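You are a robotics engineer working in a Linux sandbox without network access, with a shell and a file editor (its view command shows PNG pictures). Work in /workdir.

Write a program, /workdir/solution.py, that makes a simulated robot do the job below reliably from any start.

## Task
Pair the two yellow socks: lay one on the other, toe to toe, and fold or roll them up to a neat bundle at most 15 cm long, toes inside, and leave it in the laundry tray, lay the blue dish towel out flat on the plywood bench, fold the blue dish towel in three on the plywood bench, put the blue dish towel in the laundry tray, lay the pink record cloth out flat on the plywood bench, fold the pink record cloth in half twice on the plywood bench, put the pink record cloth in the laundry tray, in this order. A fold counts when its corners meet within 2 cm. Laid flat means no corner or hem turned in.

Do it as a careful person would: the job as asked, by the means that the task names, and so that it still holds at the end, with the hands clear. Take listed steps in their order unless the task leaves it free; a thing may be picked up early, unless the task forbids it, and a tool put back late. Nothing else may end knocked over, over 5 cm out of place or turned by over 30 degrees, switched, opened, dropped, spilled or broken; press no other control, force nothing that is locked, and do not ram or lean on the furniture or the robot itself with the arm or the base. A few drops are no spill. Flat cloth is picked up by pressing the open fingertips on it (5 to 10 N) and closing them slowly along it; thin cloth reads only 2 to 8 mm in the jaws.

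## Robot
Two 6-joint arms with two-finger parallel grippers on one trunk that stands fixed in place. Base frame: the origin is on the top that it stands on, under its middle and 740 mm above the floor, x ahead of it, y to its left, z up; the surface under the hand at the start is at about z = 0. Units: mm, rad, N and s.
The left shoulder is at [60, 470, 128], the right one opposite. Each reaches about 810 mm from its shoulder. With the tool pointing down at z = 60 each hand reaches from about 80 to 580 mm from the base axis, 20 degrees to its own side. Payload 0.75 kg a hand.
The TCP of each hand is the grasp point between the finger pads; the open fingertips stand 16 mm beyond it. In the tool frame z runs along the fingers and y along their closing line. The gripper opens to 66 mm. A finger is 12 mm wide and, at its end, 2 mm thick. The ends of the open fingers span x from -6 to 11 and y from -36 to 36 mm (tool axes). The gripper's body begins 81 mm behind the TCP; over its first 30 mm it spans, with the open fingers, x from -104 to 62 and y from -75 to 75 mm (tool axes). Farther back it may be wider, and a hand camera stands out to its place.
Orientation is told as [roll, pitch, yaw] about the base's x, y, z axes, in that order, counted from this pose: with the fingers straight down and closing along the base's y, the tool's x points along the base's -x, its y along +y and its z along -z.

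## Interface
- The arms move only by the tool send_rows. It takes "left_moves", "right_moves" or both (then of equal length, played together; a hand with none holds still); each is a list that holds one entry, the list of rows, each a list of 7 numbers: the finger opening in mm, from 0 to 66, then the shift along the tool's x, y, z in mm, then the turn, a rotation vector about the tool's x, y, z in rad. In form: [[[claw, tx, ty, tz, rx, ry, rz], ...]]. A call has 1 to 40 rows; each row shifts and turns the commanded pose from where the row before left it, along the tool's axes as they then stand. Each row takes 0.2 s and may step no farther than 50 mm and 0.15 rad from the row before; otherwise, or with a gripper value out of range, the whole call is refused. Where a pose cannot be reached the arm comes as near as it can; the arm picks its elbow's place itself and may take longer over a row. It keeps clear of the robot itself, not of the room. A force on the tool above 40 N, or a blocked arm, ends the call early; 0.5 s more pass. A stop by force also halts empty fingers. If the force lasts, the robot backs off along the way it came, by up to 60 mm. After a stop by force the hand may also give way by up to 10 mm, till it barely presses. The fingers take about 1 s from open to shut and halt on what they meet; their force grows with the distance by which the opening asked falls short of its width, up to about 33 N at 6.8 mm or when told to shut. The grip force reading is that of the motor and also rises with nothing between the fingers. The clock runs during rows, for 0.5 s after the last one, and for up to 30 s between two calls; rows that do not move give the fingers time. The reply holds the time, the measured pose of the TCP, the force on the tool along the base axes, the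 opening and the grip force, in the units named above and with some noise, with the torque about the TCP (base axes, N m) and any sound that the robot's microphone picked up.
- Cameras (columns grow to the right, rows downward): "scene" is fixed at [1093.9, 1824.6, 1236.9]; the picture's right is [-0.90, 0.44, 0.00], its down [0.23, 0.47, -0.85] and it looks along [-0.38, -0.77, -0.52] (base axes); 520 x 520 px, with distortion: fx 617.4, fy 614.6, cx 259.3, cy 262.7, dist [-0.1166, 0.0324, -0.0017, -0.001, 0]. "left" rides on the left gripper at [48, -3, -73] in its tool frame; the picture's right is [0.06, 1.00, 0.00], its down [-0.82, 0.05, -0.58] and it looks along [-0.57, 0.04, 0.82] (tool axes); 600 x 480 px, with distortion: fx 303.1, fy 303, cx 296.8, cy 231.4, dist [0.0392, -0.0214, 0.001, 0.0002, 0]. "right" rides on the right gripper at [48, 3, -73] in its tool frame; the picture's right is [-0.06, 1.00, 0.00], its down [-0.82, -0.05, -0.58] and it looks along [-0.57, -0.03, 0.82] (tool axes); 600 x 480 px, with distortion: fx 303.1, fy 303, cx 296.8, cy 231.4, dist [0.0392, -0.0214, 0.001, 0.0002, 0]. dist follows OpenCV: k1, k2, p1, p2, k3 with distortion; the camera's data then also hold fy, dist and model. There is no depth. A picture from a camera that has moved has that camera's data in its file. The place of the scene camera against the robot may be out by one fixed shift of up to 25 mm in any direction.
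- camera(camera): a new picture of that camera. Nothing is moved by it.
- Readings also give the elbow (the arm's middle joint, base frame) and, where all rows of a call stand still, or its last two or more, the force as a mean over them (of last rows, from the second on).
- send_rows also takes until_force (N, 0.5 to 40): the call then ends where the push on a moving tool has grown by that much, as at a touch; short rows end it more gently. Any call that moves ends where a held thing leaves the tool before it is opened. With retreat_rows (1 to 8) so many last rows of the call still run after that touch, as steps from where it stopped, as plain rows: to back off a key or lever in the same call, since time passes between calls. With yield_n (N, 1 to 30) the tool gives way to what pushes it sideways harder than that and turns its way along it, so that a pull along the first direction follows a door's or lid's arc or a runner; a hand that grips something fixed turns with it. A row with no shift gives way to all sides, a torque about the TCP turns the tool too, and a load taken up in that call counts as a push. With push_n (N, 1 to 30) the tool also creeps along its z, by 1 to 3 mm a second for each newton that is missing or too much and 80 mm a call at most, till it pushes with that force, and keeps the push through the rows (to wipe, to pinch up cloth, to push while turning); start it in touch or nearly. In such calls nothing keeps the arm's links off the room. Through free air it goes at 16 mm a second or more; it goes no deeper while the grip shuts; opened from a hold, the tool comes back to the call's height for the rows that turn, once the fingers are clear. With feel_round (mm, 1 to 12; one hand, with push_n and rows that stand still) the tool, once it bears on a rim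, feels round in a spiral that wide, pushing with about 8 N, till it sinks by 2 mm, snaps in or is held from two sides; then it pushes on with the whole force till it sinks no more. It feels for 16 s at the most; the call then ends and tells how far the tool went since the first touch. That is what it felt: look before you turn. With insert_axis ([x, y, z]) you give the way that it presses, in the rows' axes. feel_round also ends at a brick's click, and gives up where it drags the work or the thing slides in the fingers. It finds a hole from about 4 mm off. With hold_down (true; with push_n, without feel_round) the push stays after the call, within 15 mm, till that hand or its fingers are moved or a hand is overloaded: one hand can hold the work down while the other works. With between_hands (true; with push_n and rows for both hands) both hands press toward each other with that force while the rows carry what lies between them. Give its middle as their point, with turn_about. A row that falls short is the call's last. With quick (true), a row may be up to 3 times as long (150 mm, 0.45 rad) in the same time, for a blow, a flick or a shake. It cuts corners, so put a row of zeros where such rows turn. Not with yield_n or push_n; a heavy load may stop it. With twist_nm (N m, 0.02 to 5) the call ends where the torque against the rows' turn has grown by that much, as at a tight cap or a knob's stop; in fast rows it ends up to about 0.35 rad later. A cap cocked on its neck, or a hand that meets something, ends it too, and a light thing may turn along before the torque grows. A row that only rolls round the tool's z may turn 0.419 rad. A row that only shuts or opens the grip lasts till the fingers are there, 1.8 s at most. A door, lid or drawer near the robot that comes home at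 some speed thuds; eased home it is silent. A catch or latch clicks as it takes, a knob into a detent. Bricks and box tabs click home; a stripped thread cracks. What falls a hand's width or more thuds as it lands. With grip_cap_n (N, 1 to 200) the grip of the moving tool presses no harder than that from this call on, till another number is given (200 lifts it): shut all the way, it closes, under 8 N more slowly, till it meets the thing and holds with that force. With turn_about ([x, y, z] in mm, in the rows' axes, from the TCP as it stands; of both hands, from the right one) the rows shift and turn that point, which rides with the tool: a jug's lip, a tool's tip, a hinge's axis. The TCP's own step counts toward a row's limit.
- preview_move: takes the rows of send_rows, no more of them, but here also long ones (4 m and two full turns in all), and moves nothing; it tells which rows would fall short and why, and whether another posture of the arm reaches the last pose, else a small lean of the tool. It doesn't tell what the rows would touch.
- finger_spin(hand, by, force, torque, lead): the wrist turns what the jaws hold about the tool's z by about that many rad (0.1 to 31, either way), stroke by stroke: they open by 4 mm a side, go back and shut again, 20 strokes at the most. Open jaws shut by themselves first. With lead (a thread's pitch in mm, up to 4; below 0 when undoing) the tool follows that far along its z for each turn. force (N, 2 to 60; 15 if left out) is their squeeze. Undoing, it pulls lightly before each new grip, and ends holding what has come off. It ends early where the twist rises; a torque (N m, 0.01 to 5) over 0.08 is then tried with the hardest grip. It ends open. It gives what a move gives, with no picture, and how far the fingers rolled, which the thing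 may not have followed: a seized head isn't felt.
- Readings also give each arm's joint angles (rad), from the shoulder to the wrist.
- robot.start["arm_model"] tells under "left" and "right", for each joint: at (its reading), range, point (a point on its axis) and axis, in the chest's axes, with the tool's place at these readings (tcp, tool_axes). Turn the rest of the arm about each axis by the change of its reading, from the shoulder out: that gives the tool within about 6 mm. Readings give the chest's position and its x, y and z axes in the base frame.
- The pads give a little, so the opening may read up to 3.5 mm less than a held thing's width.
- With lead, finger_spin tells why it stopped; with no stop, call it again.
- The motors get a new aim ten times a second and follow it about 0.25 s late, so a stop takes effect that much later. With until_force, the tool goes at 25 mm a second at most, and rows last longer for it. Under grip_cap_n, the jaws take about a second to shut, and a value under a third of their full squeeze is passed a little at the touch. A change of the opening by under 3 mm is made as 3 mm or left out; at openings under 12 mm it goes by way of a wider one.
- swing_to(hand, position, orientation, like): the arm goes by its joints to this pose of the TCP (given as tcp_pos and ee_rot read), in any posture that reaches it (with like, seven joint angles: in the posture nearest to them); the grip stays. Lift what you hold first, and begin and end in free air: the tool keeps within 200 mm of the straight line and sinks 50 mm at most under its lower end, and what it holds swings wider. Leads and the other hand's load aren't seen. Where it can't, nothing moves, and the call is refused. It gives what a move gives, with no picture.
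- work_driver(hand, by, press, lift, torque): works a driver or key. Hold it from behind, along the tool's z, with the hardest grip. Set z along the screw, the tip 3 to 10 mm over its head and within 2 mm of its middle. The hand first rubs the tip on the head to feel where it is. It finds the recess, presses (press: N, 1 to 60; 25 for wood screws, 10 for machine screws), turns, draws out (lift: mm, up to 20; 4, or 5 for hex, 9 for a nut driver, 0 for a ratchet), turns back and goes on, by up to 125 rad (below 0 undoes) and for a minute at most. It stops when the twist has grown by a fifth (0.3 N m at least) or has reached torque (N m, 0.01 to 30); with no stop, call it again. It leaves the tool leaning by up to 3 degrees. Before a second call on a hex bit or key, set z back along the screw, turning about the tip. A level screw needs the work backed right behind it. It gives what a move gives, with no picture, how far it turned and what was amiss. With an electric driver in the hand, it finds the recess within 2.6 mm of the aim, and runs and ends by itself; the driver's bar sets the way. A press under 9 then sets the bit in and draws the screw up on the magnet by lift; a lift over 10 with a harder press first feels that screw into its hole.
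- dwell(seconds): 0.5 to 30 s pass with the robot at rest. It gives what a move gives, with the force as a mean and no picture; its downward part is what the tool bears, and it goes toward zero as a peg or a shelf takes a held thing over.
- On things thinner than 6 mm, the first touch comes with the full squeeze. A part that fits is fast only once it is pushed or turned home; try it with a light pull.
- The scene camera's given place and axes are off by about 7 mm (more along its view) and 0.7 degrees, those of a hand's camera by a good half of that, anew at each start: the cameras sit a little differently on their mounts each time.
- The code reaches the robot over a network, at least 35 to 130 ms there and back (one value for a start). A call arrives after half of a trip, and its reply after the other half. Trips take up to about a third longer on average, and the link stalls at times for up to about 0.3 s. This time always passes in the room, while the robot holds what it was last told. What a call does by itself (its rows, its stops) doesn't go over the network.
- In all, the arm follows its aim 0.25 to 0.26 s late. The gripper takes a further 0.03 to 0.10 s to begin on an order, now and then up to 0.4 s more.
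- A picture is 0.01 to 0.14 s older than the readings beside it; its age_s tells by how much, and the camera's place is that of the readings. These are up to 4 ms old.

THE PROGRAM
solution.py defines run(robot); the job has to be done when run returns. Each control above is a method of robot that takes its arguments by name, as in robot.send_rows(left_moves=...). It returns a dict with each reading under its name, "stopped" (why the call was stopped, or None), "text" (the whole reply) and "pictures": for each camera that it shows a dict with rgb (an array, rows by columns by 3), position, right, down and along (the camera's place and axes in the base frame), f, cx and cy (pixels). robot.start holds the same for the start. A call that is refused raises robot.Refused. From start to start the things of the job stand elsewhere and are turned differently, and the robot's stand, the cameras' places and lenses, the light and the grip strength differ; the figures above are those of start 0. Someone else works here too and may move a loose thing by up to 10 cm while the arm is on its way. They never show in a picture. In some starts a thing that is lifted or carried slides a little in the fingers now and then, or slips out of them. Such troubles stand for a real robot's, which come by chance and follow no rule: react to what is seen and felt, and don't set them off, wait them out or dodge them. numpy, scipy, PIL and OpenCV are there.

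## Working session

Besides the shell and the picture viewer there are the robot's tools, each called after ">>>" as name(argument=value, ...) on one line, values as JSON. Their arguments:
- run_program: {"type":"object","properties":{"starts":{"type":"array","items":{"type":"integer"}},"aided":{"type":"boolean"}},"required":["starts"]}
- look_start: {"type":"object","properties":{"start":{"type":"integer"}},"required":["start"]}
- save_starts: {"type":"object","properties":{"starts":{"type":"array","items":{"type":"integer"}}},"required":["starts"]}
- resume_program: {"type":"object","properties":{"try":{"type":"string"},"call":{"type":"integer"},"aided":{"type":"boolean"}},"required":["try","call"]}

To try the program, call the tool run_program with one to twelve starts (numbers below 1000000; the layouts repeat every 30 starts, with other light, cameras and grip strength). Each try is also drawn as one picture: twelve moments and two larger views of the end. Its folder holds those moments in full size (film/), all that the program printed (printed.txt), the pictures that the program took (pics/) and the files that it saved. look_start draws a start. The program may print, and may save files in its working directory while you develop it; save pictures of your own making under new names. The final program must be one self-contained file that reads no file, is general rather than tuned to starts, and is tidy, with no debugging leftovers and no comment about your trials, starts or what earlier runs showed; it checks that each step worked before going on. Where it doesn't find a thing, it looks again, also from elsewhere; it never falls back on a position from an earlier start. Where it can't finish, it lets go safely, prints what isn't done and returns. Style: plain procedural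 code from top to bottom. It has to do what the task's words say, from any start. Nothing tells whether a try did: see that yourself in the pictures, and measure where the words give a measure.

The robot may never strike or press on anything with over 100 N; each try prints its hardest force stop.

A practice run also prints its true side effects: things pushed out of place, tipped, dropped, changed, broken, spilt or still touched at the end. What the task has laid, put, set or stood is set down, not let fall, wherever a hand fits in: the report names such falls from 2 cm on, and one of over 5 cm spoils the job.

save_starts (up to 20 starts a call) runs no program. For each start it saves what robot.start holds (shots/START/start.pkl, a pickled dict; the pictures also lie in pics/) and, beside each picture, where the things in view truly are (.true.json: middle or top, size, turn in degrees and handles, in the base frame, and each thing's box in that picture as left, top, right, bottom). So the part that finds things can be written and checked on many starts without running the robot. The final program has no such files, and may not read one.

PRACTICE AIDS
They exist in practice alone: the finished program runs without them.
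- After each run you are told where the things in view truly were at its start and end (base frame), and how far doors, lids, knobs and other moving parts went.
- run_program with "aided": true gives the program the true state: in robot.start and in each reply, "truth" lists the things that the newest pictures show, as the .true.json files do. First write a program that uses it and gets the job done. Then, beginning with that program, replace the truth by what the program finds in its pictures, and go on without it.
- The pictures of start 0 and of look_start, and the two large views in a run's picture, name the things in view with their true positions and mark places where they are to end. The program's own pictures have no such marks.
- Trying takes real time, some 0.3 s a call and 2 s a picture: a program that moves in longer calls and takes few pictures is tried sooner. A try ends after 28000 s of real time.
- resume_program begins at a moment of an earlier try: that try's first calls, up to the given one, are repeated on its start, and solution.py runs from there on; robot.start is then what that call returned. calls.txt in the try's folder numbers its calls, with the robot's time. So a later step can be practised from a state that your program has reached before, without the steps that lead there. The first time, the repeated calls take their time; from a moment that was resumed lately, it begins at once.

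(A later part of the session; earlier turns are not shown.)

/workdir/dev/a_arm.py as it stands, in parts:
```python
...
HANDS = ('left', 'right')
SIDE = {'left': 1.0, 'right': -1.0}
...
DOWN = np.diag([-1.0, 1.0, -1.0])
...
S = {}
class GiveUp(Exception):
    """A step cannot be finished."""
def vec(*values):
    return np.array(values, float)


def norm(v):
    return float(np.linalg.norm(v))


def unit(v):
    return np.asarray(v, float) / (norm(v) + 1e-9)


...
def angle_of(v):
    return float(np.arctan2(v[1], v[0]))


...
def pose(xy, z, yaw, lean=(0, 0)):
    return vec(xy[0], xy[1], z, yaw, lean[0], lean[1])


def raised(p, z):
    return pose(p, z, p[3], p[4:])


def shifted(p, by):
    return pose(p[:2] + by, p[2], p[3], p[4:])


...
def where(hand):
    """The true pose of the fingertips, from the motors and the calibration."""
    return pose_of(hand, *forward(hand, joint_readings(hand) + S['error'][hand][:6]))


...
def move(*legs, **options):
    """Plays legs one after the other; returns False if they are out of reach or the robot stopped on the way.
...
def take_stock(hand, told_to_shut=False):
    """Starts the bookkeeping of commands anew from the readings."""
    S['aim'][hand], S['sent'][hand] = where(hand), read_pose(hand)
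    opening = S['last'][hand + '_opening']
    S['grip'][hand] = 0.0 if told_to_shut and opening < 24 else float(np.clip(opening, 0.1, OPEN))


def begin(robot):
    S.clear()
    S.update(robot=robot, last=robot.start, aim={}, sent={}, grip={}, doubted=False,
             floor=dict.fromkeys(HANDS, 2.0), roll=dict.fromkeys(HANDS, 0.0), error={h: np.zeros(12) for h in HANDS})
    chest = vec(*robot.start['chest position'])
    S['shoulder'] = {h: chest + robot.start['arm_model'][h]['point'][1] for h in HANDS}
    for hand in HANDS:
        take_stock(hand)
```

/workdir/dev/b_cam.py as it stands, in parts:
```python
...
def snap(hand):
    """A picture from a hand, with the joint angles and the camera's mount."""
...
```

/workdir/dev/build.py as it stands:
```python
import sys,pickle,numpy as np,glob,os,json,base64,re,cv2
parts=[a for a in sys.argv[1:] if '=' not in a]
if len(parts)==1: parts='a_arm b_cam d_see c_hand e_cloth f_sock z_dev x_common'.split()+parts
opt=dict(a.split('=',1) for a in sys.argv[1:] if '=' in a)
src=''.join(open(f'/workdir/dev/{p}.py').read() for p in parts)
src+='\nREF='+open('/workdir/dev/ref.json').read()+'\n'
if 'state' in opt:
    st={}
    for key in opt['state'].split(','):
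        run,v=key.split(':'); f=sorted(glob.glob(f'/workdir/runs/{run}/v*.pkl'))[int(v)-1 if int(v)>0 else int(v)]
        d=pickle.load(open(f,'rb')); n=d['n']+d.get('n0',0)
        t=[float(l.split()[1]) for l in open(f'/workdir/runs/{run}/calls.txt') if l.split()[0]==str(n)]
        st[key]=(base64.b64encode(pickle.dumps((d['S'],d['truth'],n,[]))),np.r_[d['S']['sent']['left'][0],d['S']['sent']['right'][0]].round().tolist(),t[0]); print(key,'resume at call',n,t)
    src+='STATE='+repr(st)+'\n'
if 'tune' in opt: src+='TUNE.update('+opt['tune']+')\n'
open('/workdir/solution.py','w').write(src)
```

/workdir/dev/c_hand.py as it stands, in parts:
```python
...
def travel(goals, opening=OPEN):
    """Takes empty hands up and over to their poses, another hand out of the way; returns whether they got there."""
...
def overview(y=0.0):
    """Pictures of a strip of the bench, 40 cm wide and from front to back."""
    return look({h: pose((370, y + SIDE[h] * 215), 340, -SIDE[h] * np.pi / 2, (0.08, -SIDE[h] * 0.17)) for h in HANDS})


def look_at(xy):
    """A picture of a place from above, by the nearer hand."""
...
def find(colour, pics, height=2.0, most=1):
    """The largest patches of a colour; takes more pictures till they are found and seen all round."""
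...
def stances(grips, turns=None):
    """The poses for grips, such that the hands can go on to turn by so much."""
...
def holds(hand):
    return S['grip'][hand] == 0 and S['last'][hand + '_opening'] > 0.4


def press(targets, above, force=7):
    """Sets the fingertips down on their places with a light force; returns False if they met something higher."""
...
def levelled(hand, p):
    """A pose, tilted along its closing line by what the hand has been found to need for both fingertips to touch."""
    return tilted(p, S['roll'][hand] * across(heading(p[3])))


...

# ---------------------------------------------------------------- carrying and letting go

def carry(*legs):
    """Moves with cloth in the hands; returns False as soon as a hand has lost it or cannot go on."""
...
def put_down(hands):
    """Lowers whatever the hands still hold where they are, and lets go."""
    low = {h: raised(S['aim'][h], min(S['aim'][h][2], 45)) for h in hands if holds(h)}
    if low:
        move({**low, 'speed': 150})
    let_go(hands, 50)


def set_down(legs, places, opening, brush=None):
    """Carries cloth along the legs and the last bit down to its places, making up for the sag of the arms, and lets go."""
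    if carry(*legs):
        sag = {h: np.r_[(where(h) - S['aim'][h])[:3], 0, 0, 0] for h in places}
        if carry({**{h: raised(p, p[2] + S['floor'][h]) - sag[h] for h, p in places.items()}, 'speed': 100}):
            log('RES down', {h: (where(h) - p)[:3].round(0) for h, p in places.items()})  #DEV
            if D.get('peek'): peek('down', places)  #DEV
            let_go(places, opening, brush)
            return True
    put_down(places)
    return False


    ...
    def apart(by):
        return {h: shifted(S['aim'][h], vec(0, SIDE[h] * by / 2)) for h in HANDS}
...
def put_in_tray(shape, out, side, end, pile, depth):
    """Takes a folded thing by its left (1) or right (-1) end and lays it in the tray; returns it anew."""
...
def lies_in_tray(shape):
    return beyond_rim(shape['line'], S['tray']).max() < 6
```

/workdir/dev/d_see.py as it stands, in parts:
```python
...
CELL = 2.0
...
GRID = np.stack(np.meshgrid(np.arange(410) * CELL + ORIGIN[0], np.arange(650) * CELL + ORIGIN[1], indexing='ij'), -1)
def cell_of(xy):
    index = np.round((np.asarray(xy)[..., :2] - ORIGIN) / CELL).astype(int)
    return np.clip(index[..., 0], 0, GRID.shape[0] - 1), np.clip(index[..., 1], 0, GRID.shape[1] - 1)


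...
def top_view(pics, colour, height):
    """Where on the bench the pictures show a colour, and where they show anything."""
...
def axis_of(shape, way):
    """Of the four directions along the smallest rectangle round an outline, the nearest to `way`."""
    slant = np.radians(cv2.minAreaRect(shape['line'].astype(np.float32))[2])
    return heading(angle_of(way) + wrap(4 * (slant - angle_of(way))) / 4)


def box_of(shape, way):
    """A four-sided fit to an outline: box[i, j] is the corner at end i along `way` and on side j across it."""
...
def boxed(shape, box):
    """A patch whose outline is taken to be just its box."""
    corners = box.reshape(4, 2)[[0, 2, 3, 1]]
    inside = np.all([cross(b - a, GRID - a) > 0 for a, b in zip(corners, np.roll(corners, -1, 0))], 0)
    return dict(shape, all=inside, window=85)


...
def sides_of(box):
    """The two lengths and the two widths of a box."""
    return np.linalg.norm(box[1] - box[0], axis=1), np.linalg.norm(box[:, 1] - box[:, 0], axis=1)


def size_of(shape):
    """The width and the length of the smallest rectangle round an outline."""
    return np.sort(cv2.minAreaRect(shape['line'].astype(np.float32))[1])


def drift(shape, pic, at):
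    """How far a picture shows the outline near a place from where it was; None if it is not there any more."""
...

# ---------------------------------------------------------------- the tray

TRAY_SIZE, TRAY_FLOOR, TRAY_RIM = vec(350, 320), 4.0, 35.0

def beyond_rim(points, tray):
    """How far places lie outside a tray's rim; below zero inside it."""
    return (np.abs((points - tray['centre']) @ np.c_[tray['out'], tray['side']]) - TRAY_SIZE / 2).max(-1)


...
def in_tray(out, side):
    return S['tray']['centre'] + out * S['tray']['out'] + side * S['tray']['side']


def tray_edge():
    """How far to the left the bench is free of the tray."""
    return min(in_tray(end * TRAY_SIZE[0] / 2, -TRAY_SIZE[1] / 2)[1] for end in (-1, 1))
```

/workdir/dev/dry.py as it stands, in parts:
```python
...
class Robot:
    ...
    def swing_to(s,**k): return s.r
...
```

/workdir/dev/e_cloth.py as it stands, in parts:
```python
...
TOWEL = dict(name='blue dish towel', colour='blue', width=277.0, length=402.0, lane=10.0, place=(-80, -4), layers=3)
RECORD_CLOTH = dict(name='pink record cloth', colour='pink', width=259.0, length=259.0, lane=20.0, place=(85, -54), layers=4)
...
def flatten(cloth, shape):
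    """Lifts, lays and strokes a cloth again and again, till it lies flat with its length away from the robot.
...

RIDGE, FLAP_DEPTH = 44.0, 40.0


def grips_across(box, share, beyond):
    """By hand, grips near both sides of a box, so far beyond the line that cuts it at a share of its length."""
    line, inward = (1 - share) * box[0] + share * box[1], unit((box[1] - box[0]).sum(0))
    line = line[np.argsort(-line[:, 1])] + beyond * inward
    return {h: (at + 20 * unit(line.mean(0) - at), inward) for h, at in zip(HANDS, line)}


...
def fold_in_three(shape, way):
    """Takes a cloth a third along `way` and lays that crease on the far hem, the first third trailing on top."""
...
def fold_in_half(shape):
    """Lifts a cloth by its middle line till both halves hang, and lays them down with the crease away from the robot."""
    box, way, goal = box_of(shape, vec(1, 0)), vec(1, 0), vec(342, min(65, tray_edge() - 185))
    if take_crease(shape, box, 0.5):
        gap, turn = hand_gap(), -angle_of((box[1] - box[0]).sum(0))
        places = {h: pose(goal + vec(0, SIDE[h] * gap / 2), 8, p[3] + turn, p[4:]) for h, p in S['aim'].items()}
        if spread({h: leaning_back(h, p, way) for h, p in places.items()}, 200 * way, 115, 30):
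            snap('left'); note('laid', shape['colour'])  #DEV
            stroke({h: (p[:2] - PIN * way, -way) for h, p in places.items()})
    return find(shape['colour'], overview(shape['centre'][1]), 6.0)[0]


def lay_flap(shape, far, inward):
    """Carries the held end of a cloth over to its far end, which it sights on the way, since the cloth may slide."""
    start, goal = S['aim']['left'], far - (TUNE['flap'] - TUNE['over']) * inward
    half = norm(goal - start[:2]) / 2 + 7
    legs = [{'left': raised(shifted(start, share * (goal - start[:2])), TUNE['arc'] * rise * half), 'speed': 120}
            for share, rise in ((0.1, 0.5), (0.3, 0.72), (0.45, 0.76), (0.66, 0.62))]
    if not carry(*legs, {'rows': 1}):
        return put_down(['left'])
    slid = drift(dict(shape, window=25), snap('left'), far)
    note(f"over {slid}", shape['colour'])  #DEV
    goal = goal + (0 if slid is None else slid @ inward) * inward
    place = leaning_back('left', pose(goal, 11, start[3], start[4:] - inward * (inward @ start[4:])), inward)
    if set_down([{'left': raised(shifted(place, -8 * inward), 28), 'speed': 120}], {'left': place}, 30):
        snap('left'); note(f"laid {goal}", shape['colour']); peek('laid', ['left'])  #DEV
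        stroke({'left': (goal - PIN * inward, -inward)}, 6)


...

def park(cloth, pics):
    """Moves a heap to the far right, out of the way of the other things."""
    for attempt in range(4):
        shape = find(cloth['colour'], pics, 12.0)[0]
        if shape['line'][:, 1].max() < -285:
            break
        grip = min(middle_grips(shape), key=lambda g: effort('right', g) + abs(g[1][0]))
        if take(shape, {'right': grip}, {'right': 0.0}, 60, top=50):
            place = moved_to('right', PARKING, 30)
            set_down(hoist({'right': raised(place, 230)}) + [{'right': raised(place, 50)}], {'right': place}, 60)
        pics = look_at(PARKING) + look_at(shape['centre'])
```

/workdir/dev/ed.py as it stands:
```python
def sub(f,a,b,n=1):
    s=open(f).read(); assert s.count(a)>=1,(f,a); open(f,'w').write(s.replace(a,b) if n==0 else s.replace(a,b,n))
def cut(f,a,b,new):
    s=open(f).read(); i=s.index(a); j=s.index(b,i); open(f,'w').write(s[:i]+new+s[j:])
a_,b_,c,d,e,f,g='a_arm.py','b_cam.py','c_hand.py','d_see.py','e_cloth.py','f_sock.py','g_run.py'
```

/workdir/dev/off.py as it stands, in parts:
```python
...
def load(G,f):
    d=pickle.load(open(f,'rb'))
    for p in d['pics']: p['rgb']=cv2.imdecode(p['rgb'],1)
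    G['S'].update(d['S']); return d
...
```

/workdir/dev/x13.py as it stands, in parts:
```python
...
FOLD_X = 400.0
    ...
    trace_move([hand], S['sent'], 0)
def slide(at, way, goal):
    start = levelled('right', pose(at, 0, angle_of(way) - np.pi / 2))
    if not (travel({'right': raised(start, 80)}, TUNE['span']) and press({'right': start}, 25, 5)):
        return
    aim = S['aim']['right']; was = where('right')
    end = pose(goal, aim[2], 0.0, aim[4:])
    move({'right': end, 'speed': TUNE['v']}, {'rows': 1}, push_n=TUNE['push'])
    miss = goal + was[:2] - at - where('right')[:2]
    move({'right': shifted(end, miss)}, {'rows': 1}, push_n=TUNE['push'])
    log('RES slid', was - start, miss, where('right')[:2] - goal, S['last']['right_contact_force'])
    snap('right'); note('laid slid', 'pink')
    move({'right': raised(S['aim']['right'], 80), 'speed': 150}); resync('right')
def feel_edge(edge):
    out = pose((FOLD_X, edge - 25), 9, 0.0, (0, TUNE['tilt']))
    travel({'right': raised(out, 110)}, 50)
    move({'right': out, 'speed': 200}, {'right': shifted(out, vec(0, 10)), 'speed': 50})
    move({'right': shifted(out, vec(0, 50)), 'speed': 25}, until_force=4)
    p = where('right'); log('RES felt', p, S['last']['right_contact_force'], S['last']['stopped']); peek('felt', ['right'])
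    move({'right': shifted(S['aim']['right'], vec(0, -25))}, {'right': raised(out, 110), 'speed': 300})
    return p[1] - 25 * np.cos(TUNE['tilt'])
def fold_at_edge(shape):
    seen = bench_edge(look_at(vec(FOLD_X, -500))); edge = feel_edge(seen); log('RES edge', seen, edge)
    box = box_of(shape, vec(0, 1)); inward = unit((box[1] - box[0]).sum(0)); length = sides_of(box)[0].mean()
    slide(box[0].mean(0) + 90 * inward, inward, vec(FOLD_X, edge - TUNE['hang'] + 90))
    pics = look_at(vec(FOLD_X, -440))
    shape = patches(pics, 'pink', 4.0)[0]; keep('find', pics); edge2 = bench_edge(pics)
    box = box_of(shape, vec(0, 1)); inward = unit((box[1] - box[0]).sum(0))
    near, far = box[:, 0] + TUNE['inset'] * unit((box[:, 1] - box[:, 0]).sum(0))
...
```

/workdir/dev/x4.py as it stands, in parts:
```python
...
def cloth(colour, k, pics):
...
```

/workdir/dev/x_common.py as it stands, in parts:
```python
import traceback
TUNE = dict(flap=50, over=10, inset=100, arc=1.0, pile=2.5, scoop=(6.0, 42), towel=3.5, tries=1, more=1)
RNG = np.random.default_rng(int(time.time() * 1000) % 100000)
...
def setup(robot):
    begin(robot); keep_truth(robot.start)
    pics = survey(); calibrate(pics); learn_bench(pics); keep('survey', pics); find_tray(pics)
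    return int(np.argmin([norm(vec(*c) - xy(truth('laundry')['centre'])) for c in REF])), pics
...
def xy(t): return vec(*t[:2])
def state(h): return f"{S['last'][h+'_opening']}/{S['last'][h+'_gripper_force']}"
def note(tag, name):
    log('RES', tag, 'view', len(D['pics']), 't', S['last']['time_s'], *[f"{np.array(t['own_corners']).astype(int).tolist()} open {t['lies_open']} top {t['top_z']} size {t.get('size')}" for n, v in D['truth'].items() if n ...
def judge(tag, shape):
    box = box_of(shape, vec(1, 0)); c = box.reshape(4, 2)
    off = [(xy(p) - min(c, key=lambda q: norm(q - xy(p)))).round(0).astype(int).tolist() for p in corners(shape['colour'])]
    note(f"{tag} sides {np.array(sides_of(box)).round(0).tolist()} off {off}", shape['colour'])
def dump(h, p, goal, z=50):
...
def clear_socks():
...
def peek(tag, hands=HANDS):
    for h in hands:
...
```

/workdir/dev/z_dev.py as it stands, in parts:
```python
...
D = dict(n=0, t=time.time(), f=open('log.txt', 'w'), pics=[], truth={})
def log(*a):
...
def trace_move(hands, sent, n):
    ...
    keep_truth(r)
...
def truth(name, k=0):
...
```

```bash
cd /workdir/dev; cp old8/c_hand.py c_hand.py; python3 - <<'EOF'
from ed import *
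sub(a_,"def begin(robot):",'''def realign(hand):
    """Sends a hand to its commanded pose anew, since the robot shifts that while it keeps up a push."""
    tcp, axes = S['sent'][hand]
    try:
        S['last'] = S['robot'].swing_to(hand=hand, position=tcp.tolist(), like=list(S['last'][hand + '_joint angles']),
                                        orientation=Rotation.from_matrix(axes @ DOWN).as_euler('xyz').tolist())
        trace_move([hand], S['sent'], 0)  #DEV
    except S['robot'].Refused:
        take_stock(hand)


def begin(robot):''')
sub(c,"""

# ---------------------------------------------------------------- carrying and letting go""",'''

def slide(at, way, goal):
    """Presses the right hand's open fingertips on a folded cloth and draws it to the goal, till `way` leads to the left."""
    start = levelled('right', pose(at, 0, angle_of(way) - np.pi / 2))
    if travel({'right': raised(start, 80)}, 60) and press({'right': start}, 28, 5):
        aim = S['aim']['right']
        move({'right': pose(goal + aim[:2] - at, aim[2], 0.0, aim[4:]), 'speed': 130}, {'rows': 1}, push_n=6)
    move({'right': raised(S['aim']['right'], 80), 'speed': 150})
    realign('right')


def pull_apart(grips, by):
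    """Presses a cloth down at two grips and draws them so much farther apart."""
    def gap():
        return norm((where('left') - where('right'))[:2])
    starts = stances(grips)
    if travel({h: raised(p, 70) for h, p in starts.items()}, 12) and press(starts, 22):
        goal = gap() + by
        for attempt in range(3):
            if goal - gap() > 2:
                move({**{h: shifted(S['aim'][h], (gap() - goal) / 2 * grips[h][1]) for h in HANDS}, 'speed': 25}, {'rows': 1})
        log('RES pulled', round(by), round(gap() - goal))  #DEV
    move({**{h: raised(S['aim'][h], 70) for h in HANDS}, 'speed': 150})


# ---------------------------------------------------------------- carrying and letting go''')
sub(d,"""

# ---------------------------------------------------------------- the tray""",'''

def right_edge(pics, x):
    """How far to the right the bench reaches about so far ahead."""
    wood = ndimage.binary_closing(top_view(pics, 'wood', 0.0)[0], iterations=2)
    (first, last), (_, inside) = cell_of([[x - 140, 0], [x + 140, -500]])
    runs = np.argmin(wood[first:last, inside::-1], axis=1)
    if (runs > 5).sum() < 20:
        raise GiveUp('the edge of the bench is not to be seen')
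    return GRID[0, inside, 1] - (np.median(runs[runs > 5]) - 0.5) * CELL


# ---------------------------------------------------------------- the tray''')
sub(e,"RIDGE, FLAP_DEPTH = 44.0, 40.0","RIDGE, FOLD_X, OVERHANG = 44.0, 380.0, 27.0\n\n# The least and the most that a folded cloth may measure, in width and length, when its corners meet.\nIN_THREE, IN_HALF, IN_FOUR = ((128, 268), (146, 291)), ((124, 254), (141, 280)), ((123, 126), (141, 143))")
sub(e,"def grips_across(",'''def square_up(shape):
    """Draws a flat cloth that lies askew out along its shorter diagonal, or its corners could not meet."""
    for attempt in range(2):
        box = box_of(shape, vec(1, 0))
        diagonals = [(box[end, 1], box[1 - end, 0]) for end in (0, 1)]
        spans = [np.ptp(shape['line'] @ unit(left - right)) for left, right in diagonals]
        note(f"skew {spans[0] - spans[1]:.0f}", shape['colour'])  #DEV
        if np.ptp(spans) < 9:
            break
        ends = diagonals[np.argmin(spans)]
        inward = unit(ends[1] - ends[0])
        pull_apart({h: (at + 42 * SIDE[h] * inward, SIDE[h] * inward) for h, at in zip(HANDS, ends)}, 0.48 * np.ptp(spans) + 3)
        shape = find(shape['colour'], overview(shape['centre'][1]))[0]
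    else: note('skew end', shape['colour'])  #DEV
    return shape


def grips_across(''')
sub(e,"vec(342, min(65, tray_edge() - 185))","vec(385, -20)")
cut(e,"def lay_flap(","def park(",'''def overhang(shape, length):
    """Slides a folded strip till its right end juts out over the bench's edge; returns it anew, and where the edge is."""
    edge = right_edge(look_at(vec(FOLD_X, -440)), FOLD_X)
    for attempt in range(4):
        box = box_of(shape, vec(0, 1))
        inward = unit((box[1] - box[0]).sum(0))
        at, goal = box[1].mean(0) - (length - 92) * inward, vec(FOLD_X, edge - OVERHANG + 92)
        log('RES overhang', edge, (at - goal).round(), inward)  #DEV
        if abs(at[1] - goal[1]) < 4.5 and abs(inward[0]) < 0.1:
            break
        slide(at, inward, goal)
        shape = find(shape['colour'], look_at(vec(FOLD_X, -440)), 4.0)[0]
    return shape, edge


def take_overhang(tips, inward):
    """Reaches in from beside the bench, one finger under the jutting end, and grips all its layers flat."""
    def lag():
        return np.r_[(where('right') - S['aim']['right'])[:3], 0, 0, 0]
    grip = pose(tips, 3, angle_of(inward) - np.pi / 2, 1.35 * inward)
    under = raised(shifted(grip, 5 * inward), 1)
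    beside = raised(shifted(under, -40 * inward), -4)
    if (travel({'right': raised(beside, 110)}, 50)
            and move({'right': beside, 'speed': 200}, {'right': shifted(beside, 10 * inward), 'speed': 50}, {'rows': 1})
            and move({'right': under - lag(), 'speed': 80}, {'rows': 1})):
        peek('in', ['right']); log('RES under', where('right') - under, S['last']['right_contact_force'])  #DEV
        move({'right': grip - lag(), 'grip': {'right': 0}, 'rows': 5}, {'rows': 2})
        peek('shut', ['right']); log('RES gripped', where('right') - grip, state('right'))  #DEV
    if not holds('right'):
        move({'right': beside, 'grip': {'right': 50}, 'speed': 80}, {'right': raised(beside, 110)})
    return holds('right')


def lay_flap(shape, far, inward, length):
    """Turns the held end of a strip over onto its far end, which it sights on the way, since the strip may slide."""
    def stage(xy, z, lean):
        return pose(xy, z, angle_of(inward) - np.pi / 2, lean * inward)
    start = where('right')[:2]
    way = (2 * (far - start) @ inward - length + TUNE['over']) * inward
    legs = [{'right': stage(start + share * way, 5 + rise * norm(way), lean), 'speed': 120}
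            for share, rise, lean in ((0.04, 0.12, 1.0), (0.2, 0.31, 0.6), (0.45, 0.4, 0.1), (0.68, 0.33, -0.35))]
    if not carry(*legs, {'rows': 1}):
        return put_down(['right'])
    slid = drift(dict(shape, window=25), snap('right'), far)
    note(f"over {slid} depth {length - (far - start) @ inward:.0f}", shape['colour'])  #DEV
    goal = start + way + (0 if slid is None else slid @ inward) * inward
    D['peek'] = 1  #DEV
    set_down([{'right': stage(goal - 10 * inward, 34, -0.7), 'speed': 120}], {'right': stage(goal, TUNE['z'], -0.7)}, TUNE['open'], inward if TUNE['brush'] else None)
    D['peek'] = 0; snap('right'); note(f"laid {goal}", shape['colour'])  #DEV


def fold_over(shape):
    """Folds a strip's right end onto its left end at the edge of the bench, and slides it back to the middle."""
    length = sides_of(box_of(shape, vec(0, 1)))[0].mean()
    for attempt in range(3):
        shape, edge = overhang(shape, length)
        box = box_of(shape, vec(0, 1))
        inward = unit((box[1] - box[0]).sum(0))
        far = box[1, 0] + TUNE['inset'] * unit((box[:, 1] - box[:, 0]).sum(0))
        note(f"fold {box.reshape(4, 2).round(0).tolist()} here {edge} {length:.0f}", shape['colour'])  #DEV
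        if take_overhang(far - inward * (far[1] - edge + 4) / inward[1], inward):
            lay_flap(boxed(shape, box), far, inward, length)
        shape = find(shape['colour'], look_at(vec(FOLD_X, -400)), 7.0)[0]
        if size_of(shape)[1] < 240 or size_of(shape)[0] > 150:
            break
    judge(f"size {size_of(shape)} edge", shape)  #DEV
    slide(shape['centre'], axis_of(shape, vec(0, 1)), vec(310, 45))
    return find(shape['colour'], overview(45), 7.0)[0]


def has_size(shape, limits):
    """Whether a folded cloth has the size and the square outline that it has when its corners meet."""
    size = size_of(shape)
    judge(f"size {size} fill {shape['area'] / size.prod():.2f}", shape)  #DEV
    return (limits[0] < size).all() and (size < limits[1]).all() and shape['area'] > 0.92 * size.prod()


def fold_away(cloth, pics):
    """Lays a cloth out flat, folds it and puts it in the tray; begins anew where a step comes out badly."""
    shape = find(cloth['colour'], pics, 8.0)[0]
    for attempt in range(TUNE['tries']):
        shape, held = flatten(cloth, shape)
        shape = square_up(shape)
        if cloth is TOWEL:
            shape, limits = fold_in_three(shape, vec(-held, 0)), IN_THREE
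        else:
            shape, limits = fold_in_half(shape), IN_FOUR
            if has_size(shape, IN_HALF):
                shape = fold_over(shape)
        if has_size(shape, limits):
            shape = put_in_tray(shape, *cloth['place'], *((1, TUNE['towel'], 42) if cloth is TOWEL else (-1, *TUNE['scoop'])))
            if has_size(shape, limits) and lies_in_tray(shape):
                return
    raise GiveUp('the %s does not stay folded' % cloth['name'])


''')
sub(c,"if D.get('peek'): peek('down', places)  #DEV","if D.get('peek'): peek('down', places); note('laid down', 'pink')  #DEV")
cut('x_common.py',"TUNE = dict(","RNG","TUNE = dict(over=0, inset=70, z=14, open=24, brush=1, scoop=(6.0, 42), towel=3.5, tries=2, more=1)\n")
EOF
cat > x6.py <<'EOF'
def main(robot):
    s, pics = setup(robot); D['cap'] = 540
    layouts = (0, 1, 2, 4, 5, 7, 9, 12, 13, 15, 17, 18); k = layouts.index(s) if s in layouts else 0
    TUNE.update(inset=(70, 82)[k // 2 % 2], **(dict(z=15, open=24, brush=1), dict(z=11, open=14, brush=0))[k % 2], towel=(3.5, 6.0)[k // 2 % 2]); log('RES', s, TUNE)
    order = 'pb' if k < 8 else 'bp'
    if order[0] != 'p': park(RECORD_CLOTH, pics)
    clear_socks()
    for k in order:
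        try:
            fold_away(TOWEL if k == 'b' else RECORD_CLOTH, look_at(xy(truth('blue' if k == 'b' else 'pink')['centre'])))
            log('RES done', k, S['last']['time_s'])
        except GiveUp as e:
            log('RES gaveup', k, e); put_down(HANDS); overview()
            t = truth('blue' if k == 'b' else 'pink')
            if beyond_rim(xy(t['centre']), S['tray']) > -60: dump('left', xy(t['centre']), in_tray(85, -20))
EOF
cat > x7.py <<'EOF'
def main(robot):
    s, pics = setup(robot); log('RES', s)
    import sys
    if 'pink' in sys.argv:
        sh = find('pink', overview())[0]; sh['line'] = sh['line'] + np.outer(sh['line'][:, 0] - 300, [0, 0.08]); square_up(sh); fold_in_half(sh)
    if 'edge' in sys.argv:
        sh = find('pink', look_at(vec(400, -440)))[0]; fold_over(sh); has_size(sh, IN_FOUR)
EOF
python3 build.py x7; for a in pink edge; do python3 dry.py 0 $a; grep RES /tmp/dry/log.txt | cut -c1-110 | tail -9; done; python3 - <<'EOF'
import pickle,json,numpy as np
for s in range(30):
    t=json.load(open(f'/workdir/shots/{s}/pics/000_scene.true.json'))['things']; b=[x for x in t if 'blue' in x['name']][0]; c=np.array(b['corners']+b['own_corners'])
    print(s,int(c[:,0].min()),int(c[:,1].min()),end='; ')
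EOF
```

```text
RES 0
RES skew -30 view 0 t 12.5 [[416, -369, 1], [390, -295, 1], [405, -178, 1], [388, -298, 36]] open 0.28 top 55.
RES pulled 17 0
RES skew 2 view 0 t 22.4 [[416, -369, 1], [390, -295, 1], [405, -178, 1], [388, -298, 36]] open 0.28 top 55.0 
RES pinch 44.0 11 0.0 {'left': 'err=[-2.  2.] z=-32 F=10 -> 2/20 lean=[ 0.02 -0.2 ] roll=0.000', 'right': 'err
RES fold [[190.0, -75.0], [190.0, 175.0], [440.0, -55.0], [440.0, 197.0]] here {'left': array([0., 0.]), 'righ
RES down {'left': array([  0.,  -0., -10.]), 'right': array([  0.,   0., -10.])}
RES laid view 0 t 40.4 [[416, -369, 1], [390, -295, 1], [405, -178, 1], [388, -298, 36]] open 0.28 top 55.0 si
RES end wall 20:01:56
RES under [ 0. -0.  0. -0.  0.  0.] [0, 0, 10]
RES gripped [-0. -0. -0. -0.  0.  0.] 2/20
RES over [0. 0.] depth 34 view 0 t 170.8 [[416, -369, 1], [390, -295, 1], [405, -178, 1], [388, -298, 36]] ope
RES down {'right': array([  0.,   0., -10.])}
RES laid down view 0 t 173.0 [[416, -369, 1], [390, -295, 1], [405, -178, 1], [388, -298, 36]] open 0.28 top 5
RES laid [ 393.85 -362.96] view 0 t 175.4 [[416, -369, 1], [390, -295, 1], [405, -178, 1], [388, -298, 36]] op
RES size [128. 256.] edge sides [[128.0, 128.0], [256.0, 256.0]] off [[-46, -37], [56, 37], [-57, 154], [54, 3
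RES size [130. 260.] fill 1.01 sides [[128.0, 128.0], [260.0, 260.0]] off [[-48, -39], [54, 35], [-59, 152], [
RES end wall 20:02:04
0 510 -447; 1 510 -447; 2 510 -447; 3 510 -447; 4 510 -447; 5 460 -447; 6 510 -447; 7 510 -447; 8 510 -450; 9 510 -447; 10 498 -447; 11 460 -447; 12 493 -436; 13 510 -447; 14 510 -447; 15 509 -440; 16 510 -447; 17 494 -436; 18 510 -447; 19 510 -447; 20 510 -447; 21 460 -447; 22 460 -447; 23 489 -433; 24 510 -447; 25 510 -447; 26 505 -454; 27 502 -448; 28 510 -447; 29 510 -447; 
```

```bash
cd /workdir/dev; sed -i 's/layouts = (0, 1, 2, 4, 5, 7, 9, 12, 13, 15, 17, 18)/layouts = (0, 1, 2, 4, 7, 9, 13, 15, 5, 12, 17, 18)/' x6.py; python3 build.py x6
```

```text
(no output)
```

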